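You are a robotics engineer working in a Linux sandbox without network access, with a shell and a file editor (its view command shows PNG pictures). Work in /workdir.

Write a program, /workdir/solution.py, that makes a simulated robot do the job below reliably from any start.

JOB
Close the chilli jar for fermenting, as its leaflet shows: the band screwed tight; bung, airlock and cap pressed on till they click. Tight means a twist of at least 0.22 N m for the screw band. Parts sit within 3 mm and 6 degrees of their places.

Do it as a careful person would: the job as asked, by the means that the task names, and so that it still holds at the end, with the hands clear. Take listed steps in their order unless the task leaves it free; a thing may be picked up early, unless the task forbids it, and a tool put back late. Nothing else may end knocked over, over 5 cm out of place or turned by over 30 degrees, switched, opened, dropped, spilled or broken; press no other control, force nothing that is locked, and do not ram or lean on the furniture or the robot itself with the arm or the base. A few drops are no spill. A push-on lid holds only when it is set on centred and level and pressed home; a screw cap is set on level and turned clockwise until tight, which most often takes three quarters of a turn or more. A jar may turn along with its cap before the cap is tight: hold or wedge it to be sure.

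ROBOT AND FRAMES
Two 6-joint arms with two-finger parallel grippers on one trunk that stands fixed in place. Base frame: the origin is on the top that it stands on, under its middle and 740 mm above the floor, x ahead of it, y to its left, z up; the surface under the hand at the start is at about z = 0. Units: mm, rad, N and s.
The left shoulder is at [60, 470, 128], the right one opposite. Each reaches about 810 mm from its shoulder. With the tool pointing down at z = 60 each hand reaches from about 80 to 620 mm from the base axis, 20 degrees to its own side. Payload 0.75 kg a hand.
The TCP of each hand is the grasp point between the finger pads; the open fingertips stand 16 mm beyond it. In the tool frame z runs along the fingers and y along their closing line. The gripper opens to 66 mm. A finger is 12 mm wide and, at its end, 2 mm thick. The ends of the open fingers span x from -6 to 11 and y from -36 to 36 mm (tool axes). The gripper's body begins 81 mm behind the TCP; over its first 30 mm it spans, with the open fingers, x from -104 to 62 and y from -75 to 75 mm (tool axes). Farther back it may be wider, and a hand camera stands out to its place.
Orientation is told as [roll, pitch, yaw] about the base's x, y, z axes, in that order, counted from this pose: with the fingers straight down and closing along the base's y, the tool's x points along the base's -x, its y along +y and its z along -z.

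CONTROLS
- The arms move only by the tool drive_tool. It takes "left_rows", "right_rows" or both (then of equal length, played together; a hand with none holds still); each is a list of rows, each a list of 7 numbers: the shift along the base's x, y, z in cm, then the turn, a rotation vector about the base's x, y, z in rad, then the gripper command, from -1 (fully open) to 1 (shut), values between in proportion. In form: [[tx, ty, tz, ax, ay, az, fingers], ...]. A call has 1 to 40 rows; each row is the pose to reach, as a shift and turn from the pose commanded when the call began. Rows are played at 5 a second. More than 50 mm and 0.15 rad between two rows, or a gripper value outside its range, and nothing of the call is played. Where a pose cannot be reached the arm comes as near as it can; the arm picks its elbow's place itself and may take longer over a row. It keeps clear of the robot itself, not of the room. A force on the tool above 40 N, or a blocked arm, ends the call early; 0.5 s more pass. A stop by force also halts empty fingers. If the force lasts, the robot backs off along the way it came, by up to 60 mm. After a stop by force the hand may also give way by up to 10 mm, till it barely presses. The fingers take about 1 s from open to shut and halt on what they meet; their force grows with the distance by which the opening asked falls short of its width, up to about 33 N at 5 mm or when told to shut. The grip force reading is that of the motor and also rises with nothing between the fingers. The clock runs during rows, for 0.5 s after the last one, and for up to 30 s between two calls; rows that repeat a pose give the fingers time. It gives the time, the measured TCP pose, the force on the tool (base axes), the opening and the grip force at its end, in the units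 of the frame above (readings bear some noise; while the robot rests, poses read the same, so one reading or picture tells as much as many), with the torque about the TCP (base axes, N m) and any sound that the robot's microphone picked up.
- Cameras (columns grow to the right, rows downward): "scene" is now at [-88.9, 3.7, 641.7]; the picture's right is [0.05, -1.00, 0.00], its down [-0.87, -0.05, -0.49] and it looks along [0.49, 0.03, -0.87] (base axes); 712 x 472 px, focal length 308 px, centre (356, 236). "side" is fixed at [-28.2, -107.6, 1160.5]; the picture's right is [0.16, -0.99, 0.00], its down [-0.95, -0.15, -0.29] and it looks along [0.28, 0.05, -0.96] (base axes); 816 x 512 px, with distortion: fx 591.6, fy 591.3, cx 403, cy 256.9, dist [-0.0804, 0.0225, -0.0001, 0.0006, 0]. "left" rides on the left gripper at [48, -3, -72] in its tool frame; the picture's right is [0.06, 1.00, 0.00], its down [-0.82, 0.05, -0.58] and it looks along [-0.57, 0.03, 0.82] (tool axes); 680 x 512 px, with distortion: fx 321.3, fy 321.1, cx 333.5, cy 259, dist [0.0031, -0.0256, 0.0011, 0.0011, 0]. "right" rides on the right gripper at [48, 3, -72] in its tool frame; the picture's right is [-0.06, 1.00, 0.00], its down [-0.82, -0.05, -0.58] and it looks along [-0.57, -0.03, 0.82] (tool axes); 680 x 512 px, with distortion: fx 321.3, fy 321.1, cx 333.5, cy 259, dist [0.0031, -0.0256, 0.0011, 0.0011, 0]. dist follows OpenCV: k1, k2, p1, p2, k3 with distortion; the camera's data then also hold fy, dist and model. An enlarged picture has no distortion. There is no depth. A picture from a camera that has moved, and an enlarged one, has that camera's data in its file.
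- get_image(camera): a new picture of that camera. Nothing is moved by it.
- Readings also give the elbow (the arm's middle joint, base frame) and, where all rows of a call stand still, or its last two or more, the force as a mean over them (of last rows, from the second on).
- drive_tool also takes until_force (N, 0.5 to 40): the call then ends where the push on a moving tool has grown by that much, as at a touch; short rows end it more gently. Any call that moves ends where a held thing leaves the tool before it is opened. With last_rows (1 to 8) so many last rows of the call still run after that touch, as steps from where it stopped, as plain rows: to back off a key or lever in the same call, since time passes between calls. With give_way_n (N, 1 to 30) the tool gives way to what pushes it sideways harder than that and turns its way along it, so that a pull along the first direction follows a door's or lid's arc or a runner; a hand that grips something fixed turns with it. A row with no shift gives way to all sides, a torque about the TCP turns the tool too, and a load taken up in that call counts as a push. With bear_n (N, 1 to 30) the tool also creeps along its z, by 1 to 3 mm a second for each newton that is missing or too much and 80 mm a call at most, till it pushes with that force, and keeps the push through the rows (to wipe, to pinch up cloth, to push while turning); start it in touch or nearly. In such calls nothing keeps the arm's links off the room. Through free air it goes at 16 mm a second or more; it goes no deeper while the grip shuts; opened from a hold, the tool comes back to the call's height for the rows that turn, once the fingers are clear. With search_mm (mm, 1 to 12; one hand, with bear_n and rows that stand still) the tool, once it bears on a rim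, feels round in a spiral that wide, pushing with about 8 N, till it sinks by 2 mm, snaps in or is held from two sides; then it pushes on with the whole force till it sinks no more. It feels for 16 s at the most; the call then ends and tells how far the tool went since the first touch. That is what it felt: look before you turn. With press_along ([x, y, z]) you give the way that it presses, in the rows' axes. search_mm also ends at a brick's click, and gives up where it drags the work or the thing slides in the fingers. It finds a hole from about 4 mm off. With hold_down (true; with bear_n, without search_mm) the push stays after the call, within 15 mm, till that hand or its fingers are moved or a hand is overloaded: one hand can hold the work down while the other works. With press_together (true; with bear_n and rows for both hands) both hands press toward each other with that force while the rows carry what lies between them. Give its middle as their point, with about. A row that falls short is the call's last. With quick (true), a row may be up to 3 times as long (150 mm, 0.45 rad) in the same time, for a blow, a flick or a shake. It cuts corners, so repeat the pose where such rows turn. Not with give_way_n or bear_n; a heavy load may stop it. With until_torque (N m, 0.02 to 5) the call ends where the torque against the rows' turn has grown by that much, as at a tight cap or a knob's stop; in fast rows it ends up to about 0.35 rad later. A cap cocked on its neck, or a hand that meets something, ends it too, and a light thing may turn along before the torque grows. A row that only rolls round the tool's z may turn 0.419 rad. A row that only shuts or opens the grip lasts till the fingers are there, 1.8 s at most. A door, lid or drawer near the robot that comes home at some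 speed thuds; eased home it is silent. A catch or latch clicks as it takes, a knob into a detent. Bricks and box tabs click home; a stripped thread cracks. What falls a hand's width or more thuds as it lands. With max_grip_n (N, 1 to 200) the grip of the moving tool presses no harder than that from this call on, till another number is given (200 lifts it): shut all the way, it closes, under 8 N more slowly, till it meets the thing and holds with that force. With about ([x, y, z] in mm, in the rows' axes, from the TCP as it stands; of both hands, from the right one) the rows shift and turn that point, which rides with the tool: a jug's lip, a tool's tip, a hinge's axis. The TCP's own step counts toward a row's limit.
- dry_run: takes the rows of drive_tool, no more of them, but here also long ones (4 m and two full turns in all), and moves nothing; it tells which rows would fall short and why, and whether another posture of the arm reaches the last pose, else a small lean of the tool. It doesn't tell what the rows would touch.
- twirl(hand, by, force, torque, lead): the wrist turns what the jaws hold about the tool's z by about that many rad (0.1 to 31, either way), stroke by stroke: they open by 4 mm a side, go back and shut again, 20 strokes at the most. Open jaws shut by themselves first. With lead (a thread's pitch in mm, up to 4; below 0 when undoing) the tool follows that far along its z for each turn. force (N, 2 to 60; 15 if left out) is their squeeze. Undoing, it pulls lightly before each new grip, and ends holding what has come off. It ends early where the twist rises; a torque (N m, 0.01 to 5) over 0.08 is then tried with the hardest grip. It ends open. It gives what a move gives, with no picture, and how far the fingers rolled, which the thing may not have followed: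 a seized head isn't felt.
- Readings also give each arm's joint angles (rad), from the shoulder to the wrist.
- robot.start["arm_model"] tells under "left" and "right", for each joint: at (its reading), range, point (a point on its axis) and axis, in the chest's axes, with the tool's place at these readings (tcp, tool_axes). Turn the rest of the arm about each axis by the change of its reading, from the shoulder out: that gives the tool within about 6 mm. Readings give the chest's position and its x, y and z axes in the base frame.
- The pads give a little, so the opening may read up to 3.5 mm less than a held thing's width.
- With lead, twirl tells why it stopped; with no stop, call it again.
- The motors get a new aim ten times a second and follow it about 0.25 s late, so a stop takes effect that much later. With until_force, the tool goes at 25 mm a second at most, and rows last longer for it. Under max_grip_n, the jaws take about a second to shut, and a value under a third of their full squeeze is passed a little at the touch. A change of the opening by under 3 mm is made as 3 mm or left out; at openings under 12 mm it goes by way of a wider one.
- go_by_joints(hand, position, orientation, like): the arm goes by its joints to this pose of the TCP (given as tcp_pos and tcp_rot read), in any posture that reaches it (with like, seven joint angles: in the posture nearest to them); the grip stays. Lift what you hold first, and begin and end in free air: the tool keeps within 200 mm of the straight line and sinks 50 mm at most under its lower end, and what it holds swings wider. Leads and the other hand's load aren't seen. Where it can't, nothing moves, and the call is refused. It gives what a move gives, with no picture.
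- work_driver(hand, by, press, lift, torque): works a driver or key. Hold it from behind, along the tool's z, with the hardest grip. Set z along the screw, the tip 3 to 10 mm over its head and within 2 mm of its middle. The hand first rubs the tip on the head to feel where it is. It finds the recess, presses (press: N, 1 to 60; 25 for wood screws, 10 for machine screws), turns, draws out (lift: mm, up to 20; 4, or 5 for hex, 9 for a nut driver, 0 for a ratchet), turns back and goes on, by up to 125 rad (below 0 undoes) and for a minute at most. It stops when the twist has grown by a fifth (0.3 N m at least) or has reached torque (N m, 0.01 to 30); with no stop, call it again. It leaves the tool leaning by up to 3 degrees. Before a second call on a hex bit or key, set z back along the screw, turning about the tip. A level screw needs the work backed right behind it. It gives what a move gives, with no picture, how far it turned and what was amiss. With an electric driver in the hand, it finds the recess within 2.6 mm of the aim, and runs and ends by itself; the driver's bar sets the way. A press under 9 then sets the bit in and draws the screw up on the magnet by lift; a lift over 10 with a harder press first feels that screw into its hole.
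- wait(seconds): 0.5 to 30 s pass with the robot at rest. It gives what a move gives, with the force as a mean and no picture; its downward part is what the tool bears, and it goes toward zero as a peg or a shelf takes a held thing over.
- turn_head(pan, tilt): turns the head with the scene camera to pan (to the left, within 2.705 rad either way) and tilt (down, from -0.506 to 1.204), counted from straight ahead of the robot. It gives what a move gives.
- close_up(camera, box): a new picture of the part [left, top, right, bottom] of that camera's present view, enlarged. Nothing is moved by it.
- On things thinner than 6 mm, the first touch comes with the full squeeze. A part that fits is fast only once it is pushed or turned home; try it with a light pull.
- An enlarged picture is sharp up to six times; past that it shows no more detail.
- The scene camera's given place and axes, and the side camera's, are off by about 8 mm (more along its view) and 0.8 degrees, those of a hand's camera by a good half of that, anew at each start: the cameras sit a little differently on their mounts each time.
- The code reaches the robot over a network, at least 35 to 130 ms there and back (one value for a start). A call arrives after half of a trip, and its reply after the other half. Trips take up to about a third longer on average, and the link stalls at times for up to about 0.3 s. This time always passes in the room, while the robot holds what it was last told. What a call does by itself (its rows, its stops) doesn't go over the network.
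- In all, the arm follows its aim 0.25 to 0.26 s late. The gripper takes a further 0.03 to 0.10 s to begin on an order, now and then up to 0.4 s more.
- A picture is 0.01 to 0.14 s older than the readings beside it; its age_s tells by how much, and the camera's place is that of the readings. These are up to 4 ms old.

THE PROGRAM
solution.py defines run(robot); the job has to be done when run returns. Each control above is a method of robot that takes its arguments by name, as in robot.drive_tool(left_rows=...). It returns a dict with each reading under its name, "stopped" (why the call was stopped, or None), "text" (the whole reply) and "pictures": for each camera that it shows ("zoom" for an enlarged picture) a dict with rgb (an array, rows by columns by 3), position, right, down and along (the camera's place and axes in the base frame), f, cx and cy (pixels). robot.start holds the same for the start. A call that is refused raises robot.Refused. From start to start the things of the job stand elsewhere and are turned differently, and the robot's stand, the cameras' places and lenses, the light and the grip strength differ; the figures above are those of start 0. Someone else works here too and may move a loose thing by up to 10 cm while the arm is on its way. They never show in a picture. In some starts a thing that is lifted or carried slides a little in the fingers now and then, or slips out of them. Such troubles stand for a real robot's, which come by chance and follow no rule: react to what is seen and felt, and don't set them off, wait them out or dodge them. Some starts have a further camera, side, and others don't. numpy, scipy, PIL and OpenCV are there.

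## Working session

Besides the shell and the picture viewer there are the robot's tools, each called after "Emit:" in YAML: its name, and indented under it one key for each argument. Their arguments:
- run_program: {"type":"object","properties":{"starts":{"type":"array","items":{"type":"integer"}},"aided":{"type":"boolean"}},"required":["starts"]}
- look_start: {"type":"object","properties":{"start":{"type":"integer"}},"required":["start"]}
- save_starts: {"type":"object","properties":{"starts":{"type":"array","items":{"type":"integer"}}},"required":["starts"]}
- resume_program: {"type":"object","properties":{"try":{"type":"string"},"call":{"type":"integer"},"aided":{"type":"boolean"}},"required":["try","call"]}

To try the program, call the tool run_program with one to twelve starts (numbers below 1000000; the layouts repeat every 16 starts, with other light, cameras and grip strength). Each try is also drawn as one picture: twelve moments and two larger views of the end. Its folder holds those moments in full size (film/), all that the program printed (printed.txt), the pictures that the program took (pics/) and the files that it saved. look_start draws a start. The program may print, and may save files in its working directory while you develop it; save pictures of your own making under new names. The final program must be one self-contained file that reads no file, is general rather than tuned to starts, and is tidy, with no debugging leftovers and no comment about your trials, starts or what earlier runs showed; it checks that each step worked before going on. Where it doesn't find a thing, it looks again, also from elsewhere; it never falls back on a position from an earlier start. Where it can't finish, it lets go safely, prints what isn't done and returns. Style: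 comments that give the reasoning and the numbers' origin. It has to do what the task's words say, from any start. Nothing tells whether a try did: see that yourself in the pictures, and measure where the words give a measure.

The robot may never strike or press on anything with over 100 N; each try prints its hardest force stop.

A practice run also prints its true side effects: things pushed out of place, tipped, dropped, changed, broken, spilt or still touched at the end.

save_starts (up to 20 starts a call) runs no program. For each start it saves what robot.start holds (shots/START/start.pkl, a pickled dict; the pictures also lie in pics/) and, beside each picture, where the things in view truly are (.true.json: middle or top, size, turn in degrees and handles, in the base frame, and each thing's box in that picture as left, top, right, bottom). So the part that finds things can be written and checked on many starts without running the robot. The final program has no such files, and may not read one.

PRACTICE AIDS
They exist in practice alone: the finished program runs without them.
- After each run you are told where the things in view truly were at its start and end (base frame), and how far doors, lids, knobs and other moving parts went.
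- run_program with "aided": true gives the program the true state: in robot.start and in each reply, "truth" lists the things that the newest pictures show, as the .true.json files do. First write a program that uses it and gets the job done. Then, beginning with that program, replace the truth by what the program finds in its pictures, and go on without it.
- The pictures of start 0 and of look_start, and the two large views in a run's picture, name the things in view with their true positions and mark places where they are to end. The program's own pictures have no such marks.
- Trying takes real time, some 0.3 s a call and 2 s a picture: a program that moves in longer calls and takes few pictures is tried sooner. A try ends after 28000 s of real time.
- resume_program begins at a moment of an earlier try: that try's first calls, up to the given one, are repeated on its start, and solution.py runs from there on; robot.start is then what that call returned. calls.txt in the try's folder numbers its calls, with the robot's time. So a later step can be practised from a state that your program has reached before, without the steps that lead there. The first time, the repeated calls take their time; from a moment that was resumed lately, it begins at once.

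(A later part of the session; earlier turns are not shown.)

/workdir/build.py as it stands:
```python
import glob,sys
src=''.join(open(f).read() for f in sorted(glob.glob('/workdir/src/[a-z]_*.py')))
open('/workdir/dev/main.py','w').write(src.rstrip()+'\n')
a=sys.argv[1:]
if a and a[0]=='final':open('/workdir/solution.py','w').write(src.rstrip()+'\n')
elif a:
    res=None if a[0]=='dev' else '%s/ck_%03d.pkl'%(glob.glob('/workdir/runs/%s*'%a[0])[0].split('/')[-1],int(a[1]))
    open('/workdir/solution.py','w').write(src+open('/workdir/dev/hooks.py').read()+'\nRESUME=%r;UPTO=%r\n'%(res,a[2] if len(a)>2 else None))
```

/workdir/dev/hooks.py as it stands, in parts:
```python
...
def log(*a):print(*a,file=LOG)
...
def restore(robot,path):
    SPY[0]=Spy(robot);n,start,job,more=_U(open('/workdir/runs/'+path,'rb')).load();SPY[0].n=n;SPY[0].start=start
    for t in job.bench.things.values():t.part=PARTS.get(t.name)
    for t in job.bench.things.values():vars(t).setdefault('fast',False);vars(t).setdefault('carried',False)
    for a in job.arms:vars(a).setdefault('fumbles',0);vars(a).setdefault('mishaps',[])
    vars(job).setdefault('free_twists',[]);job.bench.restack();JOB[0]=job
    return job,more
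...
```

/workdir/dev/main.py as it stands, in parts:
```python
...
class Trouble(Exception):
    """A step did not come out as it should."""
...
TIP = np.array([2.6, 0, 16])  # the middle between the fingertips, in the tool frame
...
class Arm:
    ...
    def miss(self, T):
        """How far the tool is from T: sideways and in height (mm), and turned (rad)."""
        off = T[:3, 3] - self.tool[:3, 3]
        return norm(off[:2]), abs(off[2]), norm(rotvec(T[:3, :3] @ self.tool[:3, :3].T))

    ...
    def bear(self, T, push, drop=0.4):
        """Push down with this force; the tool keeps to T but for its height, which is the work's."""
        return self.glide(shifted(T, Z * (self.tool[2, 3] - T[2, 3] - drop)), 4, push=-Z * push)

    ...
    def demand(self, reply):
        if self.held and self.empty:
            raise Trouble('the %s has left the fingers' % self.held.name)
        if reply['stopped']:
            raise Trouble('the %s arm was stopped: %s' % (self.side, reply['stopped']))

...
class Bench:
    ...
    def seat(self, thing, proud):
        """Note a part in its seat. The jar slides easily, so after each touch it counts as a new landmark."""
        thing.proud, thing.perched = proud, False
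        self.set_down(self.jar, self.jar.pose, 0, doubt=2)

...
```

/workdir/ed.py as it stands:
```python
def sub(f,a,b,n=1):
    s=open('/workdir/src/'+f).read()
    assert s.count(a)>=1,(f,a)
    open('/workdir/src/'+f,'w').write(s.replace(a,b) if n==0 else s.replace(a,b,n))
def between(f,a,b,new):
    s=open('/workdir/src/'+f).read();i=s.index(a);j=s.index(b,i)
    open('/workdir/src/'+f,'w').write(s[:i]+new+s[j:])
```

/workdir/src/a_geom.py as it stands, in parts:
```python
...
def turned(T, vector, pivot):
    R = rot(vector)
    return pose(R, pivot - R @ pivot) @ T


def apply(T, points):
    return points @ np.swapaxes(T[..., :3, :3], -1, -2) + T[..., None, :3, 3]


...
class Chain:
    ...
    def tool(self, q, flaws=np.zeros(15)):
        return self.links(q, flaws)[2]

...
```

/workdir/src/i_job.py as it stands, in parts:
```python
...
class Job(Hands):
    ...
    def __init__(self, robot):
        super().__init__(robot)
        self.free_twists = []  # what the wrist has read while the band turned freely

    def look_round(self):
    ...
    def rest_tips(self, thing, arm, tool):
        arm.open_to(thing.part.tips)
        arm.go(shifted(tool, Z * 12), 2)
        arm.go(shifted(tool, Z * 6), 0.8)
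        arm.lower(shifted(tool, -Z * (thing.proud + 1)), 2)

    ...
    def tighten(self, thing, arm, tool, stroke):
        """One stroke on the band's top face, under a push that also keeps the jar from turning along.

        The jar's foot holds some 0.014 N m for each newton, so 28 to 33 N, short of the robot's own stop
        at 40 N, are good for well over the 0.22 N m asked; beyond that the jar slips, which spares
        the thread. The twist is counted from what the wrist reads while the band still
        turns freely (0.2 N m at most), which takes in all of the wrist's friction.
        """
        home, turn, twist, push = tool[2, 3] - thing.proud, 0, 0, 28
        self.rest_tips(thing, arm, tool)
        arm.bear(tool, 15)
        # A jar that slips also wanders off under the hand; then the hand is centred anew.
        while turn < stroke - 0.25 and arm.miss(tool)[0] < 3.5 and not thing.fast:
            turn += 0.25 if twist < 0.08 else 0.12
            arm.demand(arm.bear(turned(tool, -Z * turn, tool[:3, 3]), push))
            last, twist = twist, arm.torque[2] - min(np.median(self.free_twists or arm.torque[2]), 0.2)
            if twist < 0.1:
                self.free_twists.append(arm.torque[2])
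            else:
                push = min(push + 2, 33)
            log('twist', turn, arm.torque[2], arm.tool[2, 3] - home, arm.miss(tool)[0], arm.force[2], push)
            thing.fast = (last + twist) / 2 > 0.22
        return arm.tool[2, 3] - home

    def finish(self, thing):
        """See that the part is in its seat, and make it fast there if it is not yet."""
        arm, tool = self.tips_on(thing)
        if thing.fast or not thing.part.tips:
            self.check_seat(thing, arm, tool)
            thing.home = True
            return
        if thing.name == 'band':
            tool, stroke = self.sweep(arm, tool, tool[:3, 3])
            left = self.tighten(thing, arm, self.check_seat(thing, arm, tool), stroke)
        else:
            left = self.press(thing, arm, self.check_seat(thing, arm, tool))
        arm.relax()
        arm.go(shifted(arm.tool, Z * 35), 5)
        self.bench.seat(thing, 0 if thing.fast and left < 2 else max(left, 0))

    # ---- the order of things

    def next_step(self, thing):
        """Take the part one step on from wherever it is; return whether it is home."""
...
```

```bash
cd /workdir && grep -a -n "^twist" -B1 runs/036_start67/log.txt | cut -c1-260 | head -60; grep -a -n "STEP band\|CHECKPOINT" runs/036_start67/log.txt | head -30
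```

```text
1686-  #251 t442 l n6 [ -2.21   4.15 -14.84]  p [142.3, 19.1, 129.9] F [0.1, 3.5, 28.1] T [-0.31, -0.62, 0.11] w 50.1 0.4
1687:twist 0.25 0.11 1.9790626843415566 1.2568403017014018 28.1 28
1688-  #252 t444 l n6 [-2.31 -4.19  4.05]  p [142.5, 19.0, 129.7] F [-0.2, 7.3, 24.9] T [-0.24, -0.34, 0.17] w 50.1 0.2
1689:twist 0.5 0.17 1.7760589559153743 1.3636469422595892 24.9 28
1690-  #253 t446 l n6 [ 0.25 -0.21 -0.45]  p [142.8, 18.9, 129.5] F [-0.3, 9.1, 24.6] T [-0.31, -0.13, 0.11] w 50.1 0.3
1691:twist 0.75 0.11 1.5884481608154886 1.5961853371862136 24.6 28
1692-  #254 t448 l n6 [0.22 0.18 0.09]  p [142.8, 18.8, 129.3] F [1.4, 7.5, 25.3] T [0.08, 0.19, 0.19] w 50.1 0.0
1693:twist 1.0 0.19 1.3930148235764932 1.5643693508721201 25.3 28
1694-  #255 t449 l n6 [-0.    0.25 -0.54]  p [142.8, 18.8, 129.2] F [1.8, 2.4, 27.7] T [0.25, 0.28, 0.18] w 50.1 0.2
1695:twist 1.12 0.18 1.2979771300116454 1.5662013860145143 27.7 28
1696-  #256 t451 l n6 [ 0.12 -0.2   0.28]  p [142.9, 18.8, 129.1] F [0.1, 7.6, 24.9] T [0.41, 0.15, 0.2] w 49.8 0.0
1697:twist 1.37 0.2 1.2113527785316194 1.6680048200860351 24.9 28
1698-  #257 t453 l n6 [ 0.3   0.25 -0.46]  p [142.9, 18.6, 129.0] F [2.2, 0.2, 28.6] T [0.71, 0.09, 0.17] w 49.6 0.0
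1699:twist 1.62 0.17 1.1119499699862843 1.6237721205364708 28.6 28
1700-  #258 t455 l n6 [-0.03 -0.22  0.27]  p [142.9, 18.4, 129.0] F [1.0, 1.9, 26.8] T [0.63, 0.02, 0.18] w 49.6 0.0
1701:twist 1.87 0.18 1.1271036534119503 1.6092710114505218 26.8 28
1702-  #259 t457 l n6 [ 0.17  0.34 -0.21]  p [142.5, 18.1, 128.9] F [0.8, 0.7, 26.6] T [0.55, -0.07, 0.19] w 49.6 0.1
1703:twist 2.12 0.19 0.9975254525856485 1.212606129280042 26.6 28
1704-  #260 t458 l n6 [-0.68  1.97 -2.17]  p [142.3, 17.9, 128.8] F [1.4, -6.5, 30.2] T [0.5, -0.29, 0.18] w 49.8 0.0
1705:twist 2.37 0.18 0.8902882949136597 1.0697088572185565 30.2 28
1706-  #261 t460 l n6 [-0.31  1.07 -0.73]  p [142.0, 18.0, 128.7] F [1.0, -3.2, 28.8] T [0.26, -0.54, 0.09] w 49.8 0.0
1707:twist 2.62 0.09 0.7846149314372326 0.7499528241750628 28.8 28
1708-  #262 t462 l n6 [-0.04 -0.01 -0.47]  p [141.7, 18.3, 128.4] F [0.9, -2.1, 27.9] T [0.05, -0.56, 0.2] w 49.8 0.0
1709:twist 2.87 0.2 0.47454322084811906 0.37683055207713695 27.9 28
1710-  #263 t464 l n6 [ 0.13 -0.29 -0.5 ]  p [141.4, 18.5, 128.2] F [1.1, -5.3, 33.0] T [0.18, -0.61, 0.2] w 50.1 0.3
1711:twist 3.12 0.2 0.2591386660334649 0.18849347730604218 33.0 28
1712-  #264 t466 l n6 [-0.11 -0.31 -0.03]  p [141.5, 18.3, 128.0] F [1.0, -7.0, 29.9] T [-0.04, -0.71, 0.13] w 49.8 0.0
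1713:twist 3.37 0.13 0.04619433782315241 0.16233584058332215 29.9 28
1714-  #265 t467 l n6 [-1.03  0.04 -0.52]  p [141.7, 18.2, 127.4] F [1.7, -4.3, 32.7] T [-0.26, -0.68, 0.16] w 49.8 0.0
1715:twist 3.62 0.16 -0.5515031148290177 0.38912594885788926 32.7 28
1716-  #266 t469 l n6 [ 0.42  0.34 -0.44]  p [141.6, 18.3, 127.3] F [1.0, 4.7, 30.6] T [-0.56, -0.58, 0.17] w 50.1 0.5
1717:twist 3.87 0.17 -0.6517257532605925 0.26955569276638397 30.6 28
1718-  #267 t471 l n6 [ 0.13 -0.05 -0.11]  p [143.2, 19.9, 127.7] F [0.5, 4.1, 29.2] T [-0.71, -0.49, 0.33] w 49.8 0.0
1719:twist 4.12 0.33 -0.2984237343167706 2.440872667587509 29.2 30
1720-  #268 t473 l n6 [-1.03  0.13 -2.59]  p [145.5, 20.1, 127.5] F [2.0, 2.5, 32.9] T [-0.69, -0.41, 0.35] w 49.6 0.2
1721:twist 4.24 0.35 -0.49633231091536345 4.551695621630952 32.9 32
--
1745-  #284 t503 l n6 [ -1.6    4.59 -14.81]  p [145.4, 22.4, 127.9] F [-0.8, 7.7, 30.6] T [-0.42, -0.81, 0.36] w 49.8 0.1
1746:twist 0.25 0.36 -0.10066843250567103 5.201291813386754 30.6 30
--
1767-  #297 t522 l n6 [ -4.64   4.02 -14.91]  p [149.7, 21.5, 127.7] F [0.2, 4.4, 32.7] T [-0.42, -0.85, 0.35] w 49.8 0.1
1768:twist 0.25 0.35 -0.2703276818009499 6.345236905011203 32.7 30
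--
1789-  #310 t540 l n6 [ -2.6    4.36 -14.96]  p [152.6, 21.9, 127.7] F [1.0, 3.4, 32.5] T [-0.37, -0.64, 0.45] w 50.1 0.2
1790:twist 0.25 0.45 -0.275837670522435 5.668748512745412 32.5 30
--
1815-  #327 t563 l n6 [ -2.68   4.26 -15.01]  p [154.8, 21.6, 127.6] F [2.3, -1.4, 35.4] T [-0.14, -0.72, 0.41] w 49.8 0.0
1816:twist 0.25 0.41 -0.34562930669221714 5.456128347376742 35.4 30
--
1838-  #341 t583 l n6 [ -2.61   3.99 -14.85]  p [157.0, 21.3, 127.7] F [1.3, -0.1, 35.1] T [-0.17, -0.74, 0.41] w 49.8 0.0
1839:twist 0.25 0.41 -0.1797184623401904 4.8444710032555065 35.1 30
--
1860-  #354 t603 l n6 [ -3.     4.35 -15.03]  p [159.6, 21.6, 127.7] F [1.4, 0.8, 34.5] T [-0.16, -0.67, 0.37] w 49.8 0.0
1861:twist 0.25 0.37 -0.15609406732141906 5.488159702715965 34.5 30
--
1886-  #371 t626 l n6 [ -2.17   4.79 -15.04]  p [160.6, 21.8, 128.0] F [1.4, 0.7, 34.0] T [-0.23, -0.75, 0.43] w 49.8 0.1
1887:twist 0.25 0.43 0.1871673629547388 4.059792503301344 34.0 30
--
1912-  #388 t649 l n6 [ -2.56   4.26 -14.98]  p [164.5, 22.8, 127.9] F [1.6, 1.0, 31.1] T [-0.26, -0.66, 0.44] w 49.8 0.1
1913:twist 0.25 0.44 0.05285339939692335 6.142443685115133 31.1 30
1389:CHECKPOINT 067 call 67
1416:CHECKPOINT 084 call 84
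1459:CHECKPOINT 115 call 115
1469:CHECKPOINT 118 call 118
1489:CHECKPOINT 131 call 131
1529:CHECKPOINT 157 call 157
1539:CHECKPOINT 160 call 160
1567:CHECKPOINT 176 call 176
1595:CHECKPOINT 194 call 194
1605:CHECKPOINT 197 call 197
1606:STEP band t 342.4 cpu 66
1625:CHECKPOINT 209 call 209
1626:STEP band t 360.1 cpu 67
1665:CHECKPOINT 237 call 237
1666:STEP band t 411.4 cpu 68
1724:CHECKPOINT 270 call 270
1725:STEP band t 475.9 cpu 69
1749:CHECKPOINT 286 call 286
1750:STEP band t 506.2 cpu 70
1771:CHECKPOINT 299 call 299
1772:STEP band t 524.5 cpu 70
1793:CHECKPOINT 312 call 312
1794:STEP band t 542.8 cpu 71
1819:CHECKPOINT 329 call 329
1820:STEP band t 566.1 cpu 72
1842:CHECKPOINT 343 call 343
1843:STEP band t 586.3 cpu 73
1864:CHECKPOINT 356 call 356
1865:STEP band t 605.6 cpu 73
1890:CHECKPOINT 373 call 373
```

```bash
cd /workdir && cat ed.py && cat > tmp/e.py <<'EOF'
from ed import *
sub('i_job.py', """        self.free_twists = []  # what the wrist has read while the band turned freely
""", """        self.twists = []  # what the wrist has read at each step of tightening the band
        self.tilt = np.zeros(3)  # the lean that sets both fingertips on the band
""")
s=open('/workdir/src/i_job.py').read()
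a=s.index("        home, turn, twist, push = tool[2, 3]");b=s.index("    def finish(")
s=s[:a]+'''        top, turn, push = apply(tool, TIP[None] * Z)[0], 0, 28
        self.rest_tips(thing, arm, tool)
        arm.bear(turned(tool, self.tilt, top), 15)
        # A jar that slips also wanders off under the hand; then the hand is centred anew.
        while turn < stroke - 0.25 and arm.miss(tool)[0] < 3.5 and not thing.fast:
            rising = self.twist(self.twists[-1:]) > 0.08
            turn += 0.12 if rising else 0.25
            push = min(push + 2 * rising, 33) - max(arm.force[2] - 35, 0)
            # One fingertip alone would push the jar aside, so the hand gives way to the moment that rocks it.
            self.tilt = np.clip(self.tilt + 0.015 * arm.tool[:3, 0] * (arm.torque @ arm.tool[:3, 0]), -0.05, 0.05)
            arm.demand(arm.bear(turned(turned(tool, -Z * turn, top), self.tilt, top), push))
            self.twists.append(arm.torque[2])
            log('twist', round(turn, 2), arm.torque[2], round(arm.tool[2, 3] - tool[2, 3] + thing.proud, 1), round(arm.miss(tool)[0], 1), arm.force[2], round(push, 1), round(arm.torque @ arm.tool[:3, 0], 2), (self.tilt * 1000).round())
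            thing.fast = self.twist(sorted(self.twists)[-2:]) > 0.22
        return arm.tool[2, 3] - tool[2, 3] + thing.proud

    def twist(self, readings):
        """The mean of these readings beyond that of the band turning freely, which takes in the wrist's friction."""
        return np.mean(readings) - min(np.median(self.twists), 0.2) if readings else 0

'''+s[b:]
s=s.replace('''beyond that the jar slips, which spares
        the thread. The twist is counted from what the wrist reads while the band still
        turns freely (0.2 N m at most), which takes in all of the wrist's friction.
''','''beyond that the jar slips, which spares
        the thread.
''')
open('/workdir/src/i_job.py','w').write(s)
h=open('/workdir/dev/hooks.py').read()
h=h.replace("vars(job).setdefault('free_twists',[])","vars(job).setdefault('twists',[]);vars(job).setdefault('tilt',np.zeros(3))")
open('/workdir/dev/hooks.py','w').write(h)
EOF
PYTHONPATH=. python3 tmp/e.py && python3 build.py 036_start67 237 band && grep -n "def turned" -A4 src/a_geom.py
```

```text
def sub(f,a,b,n=1):
    s=open('/workdir/src/'+f).read()
    assert s.count(a)>=1,(f,a)
    open('/workdir/src/'+f,'w').write(s.replace(a,b) if n==0 else s.replace(a,b,n))
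def between(f,a,b,new):
    s=open('/workdir/src/'+f).read();i=s.index(a);j=s.index(b,i)
    open('/workdir/src/'+f,'w').write(s[:i]+new+s[j:])
45:def turned(T, vector, pivot):
46-    R = rot(vector)
47-    return pose(R, pivot - R @ pivot) @ T
48-
49-
```

Emit:
resume_program:
  try: "036_start67"
  call: 237

```text
start 67: the program ran to its end; ended at 540 s after 68 calls; force stops 0; side effects: none; picture: runs/037_start67/film.png
truly, at the start (base frame, mm): chilli jar middle [139.0, 13.0, 53.0], turned -37.0 degrees; stoneware weight middle [346.0, 130.0, 11.0], turned 85.0 degrees; rubber seal middle [263.0, 368.0, 18.0], turned 75.0 degrees; lid insert middle [80.0, 149.0, 9.0], turned 92.0 degrees; airlock float middle [215.0, 270.0, 18.0], turned -121.0 degrees; screw band middle [327.0, 228.0, 10.0], turned -92.0 degrees; rubber bung middle [284.0, 205.0, 9.0], turned 38.0 degrees; airlock middle [203.0, -61.0, 16.0], turned 124.0 degrees; airlock cap middle [461.0, 216.0, 7.0], turned -3.0 degrees; oak stave middle [377.0, -425.0, 49.0], turned 180.0 degrees; oak stave middle [377.0, -387.0, 49.0], turned 180.0 degrees; oak stave middle [423.0, -425.0, 49.0], turned 180.0 degrees; oak stave middle [377.0, -349.0, 49.0], turned 180.0 degrees; oak stave middle [423.0, -387.0, 49.0], turned 180.0 degrees; top hoop middle [255.0, -470.0, 7.0], turned 90.0 degrees; oak stave middle [423.0, -349.0, 49.0], turned 180.0 degrees
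truly, at the end (base frame, mm): chilli jar middle [135.0, 14.0, 53.0], turned -81.0 degrees; stoneware weight middle [134.0, 14.0, 91.0], turned 9.0 degrees; rubber seal middle [134.0, 14.0, 106.0], turned -32.0 degrees; lid insert middle [134.0, 14.0, 112.0], turned -45.0 degrees; airlock float middle [215.0, 270.0, 18.0], turned -121.0 degrees; screw band middle [135.0, 14.0, 105.0], turned 93.0 degrees; rubber bung middle [284.0, 205.0, 9.0], turned 38.0 degrees; airlock middle [203.0, -61.0, 16.0], turned 124.0 degrees; airlock cap middle [461.0, 216.0, 7.0], turned -3.0 degrees; oak stave middle [377.0, -425.0, 49.0], turned 180.0 degrees; oak stave middle [377.0, -387.0, 49.0], turned 180.0 degrees; oak stave middle [423.0, -425.0, 49.0], turned 180.0 degrees; oak stave middle [377.0, -349.0, 49.0], turned 180.0 degrees; oak stave middle [423.0, -387.0, 49.0], turned 180.0 degrees; top hoop middle [255.0, -470.0, 7.0], turned 90.0 degrees; oak stave middle [423.0, -349.0, 49.0], turned 180.0 degrees
{}
```

```bash
cd /workdir && grep -a "^twist\|^TROUBLE\|^CHECK " runs/037_start67/log.txt; cat runs/037_start67/calls.txt | tail -3
```

```text
CHECK band [0.   0.04 2.35] 0.6154155516255395 2.4161565534584923 0.8606604780204467
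twist 0.25 0.18 1.8 1.4 26.2 28 0.47 [-0. -6.  0.]
twist 0.5 0.16 1.5 1.5 20.9 28 -0.04 [ -2. -13.   0.]
twist 0.75 0.15 1.1 1.7 25.1 28 0.19 [ -2. -13.   0.]
twist 1.0 0.16 1.2 2.2 29.5 28 -0.33 [ -4. -15.   0.]
twist 1.25 0.18 1.1 1.9 22.2 28 0.61 [  0. -12.   0.]
twist 1.5 0.2 1.1 2.3 24.6 28 -0.48 [ -8. -15.   0.]
twist 1.75 0.16 0.9 2.6 22.7 28 0.01 [ -1. -14.   0.]
twist 2.0 0.2 0.7 2.8 28.7 28 -0.34 [ -1. -14.   0.]
twist 2.25 0.15 0.6 2.7 27.5 28 -0.09 [  3. -17.   0.]
twist 2.5 0.24 0.4 2.6 23.5 28 -0.09 [  4. -17.   0.]
twist 2.75 0.2 0.3 1.7 22.4 28 0.01 [  5. -18.   0.]
twist 3.0 0.18 -0.1 0.7 23.1 28 -0.0 [  5. -18.   0.]
twist 3.25 0.2 -0.2 0.5 24.5 28 -0.04 [  5. -18.   0.]
twist 3.5 0.17 -0.4 0.6 24.2 28 -0.07 [  5. -19.   0.]
twist 3.75 0.19 -0.4 1.2 24.1 28 0.02 [  4. -20.   0.]
twist 4.0 0.33 -0.5 1.7 23.2 28 0.23 [  5. -20.   0.]
twist 4.12 0.2 -0.6 1.6 27.9 30 -0.91 [  7. -17.   0.]
twist 4.37 0.31 -0.7 2.8 28.5 30 0.75 [ -4. -25.  -0.]
twist 4.49 0.3 -0.5 2.3 25.2 32 -0.85 [  7. -21.   0.]
twist 4.61 0.26 -0.6 2.7 30.6 33 0.75 [ -6. -24.  -0.]
twist 4.86 0.39 -0.7 2.4 24.7 33 -0.55 [  5. -23.  -0.]
twist 4.98 0.3 -0.4 3.9 33.8 33 0.79 [ -3. -22.  -0.]
CHECK band [ 0.    0.07 -0.17] 0.8232854786771706 0 0.8329775800069902
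twist 0.12 0.32 -0.7 1.0 32.9 30 0.72 [ -3. -12.  -0.]
twist 0.24 0.49 -0.7 1.4 34.8 32 -0.52 [ -4. -23.  -0.]
CHECK band [ 0.01 -0.01 -0.1 ] 0.48046354746573033 0 0.8481873325510546
303 533.8 s close_up
304 538.4 s drive_tool
305 540.2 s drive_tool
```

```bash
cd /workdir && cat > tmp/e.py <<'EOF'
from ed import *
between('i_job.py', "            rising = self.twist(", "            arm.demand(arm.bear(turned(turned", '''            if self.twist(1) < 0.1:
                # One fingertip alone would push the jar aside, so the hand gives way to the moment that rocks it.
                self.tilt = np.clip(self.tilt + 0.008 * arm.tool[:3, 0] * (arm.torque @ arm.tool[:3, 0]), -0.04, 0.04)
                turn += 0.25
            else:
                turn, push = turn + 0.12, min(push + 2, 33)
            push -= max(arm.force[2] - 35, 0)
''')
sub('i_job.py',"self.twist(sorted(self.twists)[-2:]) > 0.22","self.twist(2) > 0.22")
between('i_job.py',"    def twist(self","    def finish(",'''    def twist(self, count):
        """The mean of the highest readings, less that of the freely turning band, which takes in the wrist's friction."""
        return np.mean(sorted(self.twists)[-count:]) - min(np.median(self.twists), 0.2) if self.twists else 0

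''')
EOF
PYTHONPATH=. python3 tmp/e.py && python3 build.py 036_start67 237 band
```

```text
(no output)
```

Emit:
resume_program:
  try: "036_start67"
  call: 237

```text
start 67: the program ran to its end; ended at 489 s after 39 calls; force stops 0; side effects: none; picture: runs/038_start67/film.png
truly, at the start (base frame, mm): chilli jar middle [139.0, 13.0, 53.0], turned -37.0 degrees; stoneware weight middle [346.0, 130.0, 11.0], turned 85.0 degrees; rubber seal middle [263.0, 368.0, 18.0], turned 75.0 degrees; lid insert middle [80.0, 149.0, 9.0], turned 92.0 degrees; airlock float middle [215.0, 270.0, 18.0], turned -121.0 degrees; screw band middle [327.0, 228.0, 10.0], turned -92.0 degrees; rubber bung middle [284.0, 205.0, 9.0], turned 38.0 degrees; airlock middle [203.0, -61.0, 16.0], turned 124.0 degrees; airlock cap middle [461.0, 216.0, 7.0], turned -3.0 degrees; oak stave middle [377.0, -425.0, 49.0], turned 180.0 degrees; oak stave middle [377.0, -387.0, 49.0], turned 180.0 degrees; oak stave middle [423.0, -425.0, 49.0], turned 180.0 degrees; oak stave middle [377.0, -349.0, 49.0], turned 180.0 degrees; oak stave middle [423.0, -387.0, 49.0], turned 180.0 degrees; top hoop middle [255.0, -470.0, 7.0], turned 90.0 degrees; oak stave middle [423.0, -349.0, 49.0], turned 180.0 degrees
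truly, at the end (base frame, mm): chilli jar middle [135.0, 15.0, 53.0], turned -57.0 degrees; stoneware weight middle [135.0, 15.0, 91.0], turned 33.0 degrees; lid insert middle [135.0, 15.0, 112.0], turned -20.0 degrees; airlock float middle [215.0, 270.0, 18.0], turned -121.0 degrees; screw band middle [135.0, 15.0, 105.0], turned 118.0 degrees; rubber bung middle [284.0, 205.0, 9.0], turned 38.0 degrees; airlock middle [203.0, -61.0, 16.0], turned 124.0 degrees; airlock cap middle [461.0, 216.0, 7.0], turned -3.0 degrees; oak stave middle [377.0, -425.0, 49.0], turned 180.0 degrees; oak stave middle [377.0, -387.0, 49.0], turned 180.0 degrees; oak stave middle [423.0, -425.0, 49.0], turned 180.0 degrees; oak stave middle [377.0, -349.0, 49.0], turned 180.0 degrees; oak stave middle [423.0, -387.0, 49.0], turned 180.0 degrees; top hoop middle [255.0, -470.0, 7.0], turned 90.0 degrees; oak stave middle [423.0, -349.0, 49.0], turned 180.0 degrees; wing nut middle [260.0, -355.0, 11.0], turned -180.0 degrees
{}
```

```bash
cd /workdir && grep -a "^twist\|^TROUBLE\|^CHECK " runs/038_start67/log.txt; for s in 65 75; do grep -a "STEP band\|CHECKPOINT" runs/036_start$s/log.txt | grep -B1 "STEP band" | grep CHECKP | tr '\n' ' '; echo; done
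```

```text
CHECK band [0.   0.02 2.38] 0.5559633152617546 2.4161565534584923 0.860943513790238
twist 0.25 0.15 1.8 1.6 28.9 28 0.68 [-0. -3.  0.]
twist 0.5 0.18 1.6 1.7 26.0 28 0.33 [-2. -8. -0.]
twist 0.75 0.15 1.6 1.8 22.6 28 0.47 [ -3. -11.  -0.]
twist 1.0 0.19 1.5 2.3 26.8 28 -0.64 [ -6. -13.  -0.]
twist 1.25 0.17 1.0 2.3 21.6 28 0.23 [ -1. -11.  -0.]
twist 1.5 0.2 0.8 2.7 32.7 28 -0.67 [ -3. -11.  -0.]
twist 1.75 0.2 0.7 2.7 25.4 28 0.14 [  2. -11.  -0.]
twist 2.0 0.22 0.5 2.8 31.3 28 -0.52 [  1. -11.  -0.]
twist 2.25 0.24 0.4 2.9 27.1 28 -0.18 [  5. -13.   0.]
twist 2.5 0.14 0.4 2.7 22.5 28 -0.09 [  6. -13.   0.]
twist 2.75 0.22 0.3 3.0 26.5 28 0.05 [  7. -14.   0.]
twist 3.0 0.18 0.2 2.8 25.6 28 0.04 [  6. -14.   0.]
twist 3.25 0.19 -0.1 1.9 26.5 28 -0.01 [  6. -13.   0.]
twist 3.5 0.14 -0.3 2.1 23.3 28 0.16 [  6. -13.   0.]
twist 3.75 0.15 -0.4 2.3 26.6 28 0.12 [  7. -12.   0.]
twist 4.0 0.42 -0.5 2.3 23.4 28 -0.2 [  7. -11.   0.]
twist 4.12 0.37 -0.6 0.7 36.2 30 -0.4 [  7. -11.   0.]
twist 4.24 0.5 -0.5 0.5 31.9 30.8 -0.41 [  7. -11.   0.]
CHECK band [ 0.02 -0.02 -0.13] 0.6092124601834943 0 0.8369096057214017
CHECKPOINT 239 call 239 CHECKPOINT 255 call 255 CHECKPOINT 283 call 283 CHECKPOINT 316 call 316 CHECKPOINT 331 call 331 CHECKPOINT 343 call 343 CHECKPOINT 361 call 361 
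CHECKPOINT 181 call 181 CHECKPOINT 208 call 208 CHECKPOINT 230 call 230 CHECKPOINT 265 call 265 CHECKPOINT 279 call 279 CHECKPOINT 294 call 294 CHECKPOINT 308 call 308 CHECKPOINT 320 call 320 CHECKPOINT 338 call 338 
```

```bash
cd /workdir && python3 build.py 036_start65 283 band
```

```text
(no output)
```

Emit:
resume_program:
  try: "036_start65"
  call: 283

```text
start 65: the program ran to its end; ended at 547 s after 39 calls; force stops 0; side effects: none; picture: runs/039_start65/film.png
truly, at the start (base frame, mm): chilli jar middle [191.0, 40.0, 53.0], turned 118.0 degrees; stoneware weight middle [412.0, 370.0, 11.0], turned -41.0 degrees; rubber seal middle [282.0, 394.0, 18.0], turned 78.0 degrees; lid insert middle [314.0, 305.0, 9.0], turned -84.0 degrees; airlock float middle [217.0, 194.0, 18.0], turned -146.0 degrees; screw band middle [302.0, 211.0, 10.0], turned -152.0 degrees; rubber bung middle [261.0, 273.0, 9.0], turned -40.0 degrees; airlock middle [450.0, -103.0, 16.0], turned -16.0 degrees; airlock cap middle [104.0, -121.0, 7.0], turned 39.0 degrees; oak stave middle [377.0, -425.0, 49.0], turned 180.0 degrees; oak stave middle [377.0, -387.0, 49.0], turned 180.0 degrees; oak stave middle [423.0, -425.0, 49.0], turned 180.0 degrees; oak stave middle [377.0, -349.0, 49.0], turned 180.0 degrees; oak stave middle [423.0, -387.0, 49.0], turned 180.0 degrees; top hoop middle [255.0, -470.0, 7.0], turned 90.0 degrees; oak stave middle [423.0, -349.0, 49.0], turned 180.0 degrees
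truly, at the end (base frame, mm): chilli jar middle [196.0, 42.0, 53.0], turned 98.0 degrees; stoneware weight middle [195.0, 41.0, 91.0], turned -40.0 degrees; rubber seal middle [195.0, 42.0, 106.0], turned 3.0 degrees; lid insert middle [196.0, 42.0, 112.0], turned -134.0 degrees; airlock float middle [217.0, 194.0, 18.0], turned -146.0 degrees; screw band middle [196.0, 42.0, 105.0], turned 122.0 degrees; rubber bung middle [261.0, 273.0, 9.0], turned -40.0 degrees; airlock middle [450.0, -103.0, 16.0], turned -16.0 degrees; airlock cap middle [104.0, -121.0, 7.0], turned 39.0 degrees; oak stave middle [377.0, -425.0, 49.0], turned 180.0 degrees; oak stave middle [377.0, -387.0, 49.0], turned 180.0 degrees; oak stave middle [423.0, -425.0, 49.0], turned 180.0 degrees; oak stave middle [377.0, -349.0, 49.0], turned 180.0 degrees; oak stave middle [423.0, -387.0, 49.0], turned 180.0 degrees; top hoop middle [255.0, -470.0, 7.0], turned 90.0 degrees; oak stave middle [423.0, -349.0, 49.0], turned 180.0 degrees
{}
```

```bash
cd /workdir && grep -a "^twist\|^TROUBLE\|^CHECK " runs/039_start65/log.txt; python3 build.py 036_start75 230 band
```

```text
CHECK band [-0.03  0.03  2.28] 0.28590979485740725 2.3280394223857854 0.8599236460229862
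twist 0.25 0.14 -0.3 2.2 33.5 28 -0.77 [-0.  0.  0.]
twist 0.5 0.08 -0.3 2.1 26.5 28 -0.26 [1. 6. 0.]
twist 0.75 0.04 -0.4 2.3 24.2 28 0.03 [2. 8. 0.]
twist 1.0 0.16 -0.7 2.4 30.1 28 -0.14 [2. 8. 0.]
twist 1.25 0.13 -0.9 2.4 29.0 28 -0.1 [3. 9. 0.]
twist 1.5 0.11 -1.0 2.5 28.4 28 -0.04 [4. 9. 0.]
twist 1.75 0.16 -1.1 2.3 25.3 28 0.25 [4. 9. 0.]
twist 2.0 0.13 -1.2 2.1 26.8 28 -0.29 [2. 9. 0.]
twist 2.25 0.16 -1.4 1.9 23.9 28 0.2 [4. 8. 0.]
twist 2.5 0.1 -1.5 1.8 32.2 28 -0.01 [3. 9. 0.]
twist 2.75 0.08 -1.7 1.5 24.0 28 0.05 [3. 9. 0.]
twist 3.0 0.07 -1.8 1.4 33.0 28 -0.02 [ 3. 10.  0.]
twist 3.25 0.14 -2.1 1.1 24.7 28 0.14 [3. 9. 0.]
twist 3.5 0.1 -2.2 0.9 29.1 28 -0.04 [ 3. 11.  0.]
twist 3.75 0.17 -2.4 0.6 27.9 28 0.0 [ 3. 10.  0.]
twist 4.0 0.42 -2.5 2.1 31.0 28 -0.17 [ 3. 10.  0.]
twist 4.12 0.42 -2.4 3.7 26.9 30 -0.44 [ 3. 10.  0.]
CHECK band [ 0.01  0.01 -0.05] 0.3699999344204292 0 0.8681076924654594
```

Emit:
resume_program:
  try: "036_start75"
  call: 230

```text
start 75: the program ran to its end; ended at 448 s after 42 calls; force stops 0; side effects: none; picture: runs/040_start75/film.png
truly, at the start (base frame, mm): chilli jar middle [218.0, 196.0, 53.0], turned -33.0 degrees; stoneware weight middle [409.0, 369.0, 11.0], turned 179.0 degrees; rubber seal middle [240.0, 331.0, 18.0], turned 86.0 degrees; lid insert middle [269.0, -47.0, 9.0], turned -100.0 degrees; airlock float middle [326.0, 196.0, 18.0], turned 116.0 degrees; screw band middle [433.0, 104.0, 10.0], turned -169.0 degrees; rubber bung middle [458.0, 37.0, 9.0], turned -158.0 degrees; airlock middle [194.0, -101.0, 16.0], turned 117.0 degrees; airlock cap middle [331.0, -235.0, 7.0], turned -63.0 degrees; oak stave middle [377.0, -475.0, 49.0], turned 180.0 degrees; oak stave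 middle [377.0, -437.0, 49.0], turned 180.0 degrees; oak stave middle [377.0, -399.0, 49.0], turned 180.0 degrees; seal rest middle [240.0, 331.0, 8.0], turned 86.0 degrees; oak stave middle [423.0, -475.0, 49.0], turned 180.0 degrees; oak stave middle [423.0, -437.0, 49.0], turned 180.0 degrees; oak stave middle [423.0, -399.0, 49.0], turned 180.0 degrees
truly, at the end (base frame, mm): chilli jar middle [216.0, 196.0, 53.0], turned -52.0 degrees; stoneware weight middle [216.0, 196.0, 91.0], turned -170.0 degrees; rubber seal middle [216.0, 196.0, 106.0], turned 35.0 degrees; lid insert middle [216.0, 196.0, 112.0], turned -105.0 degrees; airlock float middle [326.0, 196.0, 18.0], turned 116.0 degrees; screw band middle [216.0, 196.0, 105.0], turned 177.0 degrees; rubber bung middle [458.0, 37.0, 9.0], turned -158.0 degrees; airlock middle [194.0, -101.0, 16.0], turned 117.0 degrees; airlock cap middle [331.0, -235.0, 7.0], turned -63.0 degrees; oak stave middle [377.0, -475.0, 49.0], turned 180.0 degrees; oak stave middle [377.0, -437.0, 49.0], turned 180.0 degrees; oak stave middle [377.0, -399.0, 49.0], turned 180.0 degrees; oak stave middle [423.0, -475.0, 49.0], turned 180.0 degrees; oak stave middle [423.0, -437.0, 49.0], turned 180.0 degrees; oak stave middle [423.0, -399.0, 49.0], turned 180.0 degrees; wing nut middle [260.0, -405.0, 11.0], turned -180.0 degrees
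{}
```

```bash
cd /workdir && grep -a "^twist\|^TROUBLE\|^CHECK " runs/040_start75/log.txt
```

```text
CHECK band [-0.   -0.    1.49] 0.6171931595557708 1.4507156502949528 0.8593568060490812
twist 0.25 0.18 1.6 0.3 33.2 28 0.67 [ 1. -3.  0.]
twist 0.5 0.18 1.6 0.4 27.2 28 -0.35 [ 1. -9.  0.]
twist 0.75 0.15 1.5 0.3 30.3 28 -0.05 [ 1. -6.  0.]
twist 1.0 0.18 1.3 0.5 32.8 28 -0.33 [ 2. -6.  0.]
twist 1.25 0.21 1.1 0.7 27.1 28 -0.16 [ 3. -4.  0.]
twist 1.5 0.18 0.9 0.8 26.4 28 -0.18 [ 5. -3.  0.]
twist 1.75 0.17 0.8 0.9 24.4 28 -0.14 [ 6. -3.  0.]
twist 2.0 0.19 0.6 1.0 24.2 28 -0.16 [ 7. -3.  0.]
twist 2.25 0.18 0.5 1.3 28.5 28 -0.14 [ 8. -3.  0.]
twist 2.5 0.18 0.3 1.4 26.3 28 0.01 [ 9. -3.  0.]
twist 2.75 0.12 -0.1 1.4 29.1 28 0.09 [ 9. -3.  0.]
twist 3.0 0.16 -0.2 1.4 29.4 28 0.24 [ 9. -3.  0.]
twist 3.25 0.13 -0.4 1.6 27.7 28 0.01 [ 8. -1.  0.]
twist 3.5 0.17 -0.3 1.6 24.3 28 0.1 [ 8. -1.  0.]
twist 3.75 0.24 -0.5 1.6 24.6 28 0.17 [8. 0. 0.]
twist 4.0 0.48 -0.4 1.5 27.8 28 -0.03 [9. 1. 0.]
twist 4.12 0.55 -0.5 1.4 34.6 30 0.01 [9. 1. 0.]
CHECK band [ 0.03 -0.04 -0.15] 0.42600355382150334 0 0.8937817952941365
```

```bash
cd /workdir && for d in runs/03[346]_*; do echo -n "$(basename $d): "; awk '/^STEP/{n=$2} /^press/{v[n]=sprintf("%s %.1f",$2,$3)} END{for(k in v)printf "%s %s; ",k,v[k]; print ""}' $d/log.txt; done
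```

```text
033_start56: bung 20 0.4; cap 8 -0.2; airlock 16 0.3; 
033_start58: 
033_start61: bung 20 -0.0; cap 8 -0.1; airlock 16 -0.0; 
033_start62: bung 20 -0.1; cap 12 -0.5; airlock 16 -0.0; 
033_start63: bung 20 0.2; cap 8 0.1; airlock 16 0.4; 
033_start69: bung 20 -0.9; cap 8 -0.8; airlock 16 -0.9; 
034_start52: bung 24 -0.3; cap 12 -0.3; airlock 16 -0.0; 
034_start54: bung 20 -0.5; cap 8 -1.1; airlock 12 -1.0; 
034_start57: bung 20 -0.4; cap 8 -1.0; airlock 16 -0.6; 
034_start59: 
034_start71: bung 20 0.2; cap 12 -0.4; airlock 16 0.2; 
034_start74: bung 20 -0.3; cap 12 -0.5; airlock 16 0.1; 
036_start60: bung 20 -1.3; cap 12 -0.8; airlock 16 -0.6; 
036_start64: bung 24 0.7; cap 12 -0.2; airlock 12 0.6; 
036_start65: bung 20 -1.9; cap 8 -2.2; airlock 12 1.3; 
036_start66: bung 20 -1.4; cap 12 -1.6; airlock 16 -1.6; 
036_start67: 
036_start75: bung 20 -0.5; cap 8 -0.6; airlock 12 -0.2; 
```

```bash
cd /workdir && cat > tmp/e.py <<'EOF'
from ed import *
sub('i_job.py',"""        self.bench.seat(thing, 0 if thing.fast and left < 2 else max(left, 0))
""","""        self.bench.seat(thing, 0 if thing.fast and left < 2 else max(left, 0))
        if thing.fast and left > 3.5:  # the arm reads heights to about 2 mm
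            thing.fast = False
            raise Trouble('the %s has jammed above its seat' % thing.name)
""")
EOF
PYTHONPATH=. python3 tmp/e.py && python3 build.py dev
```

```text
(no output)
```

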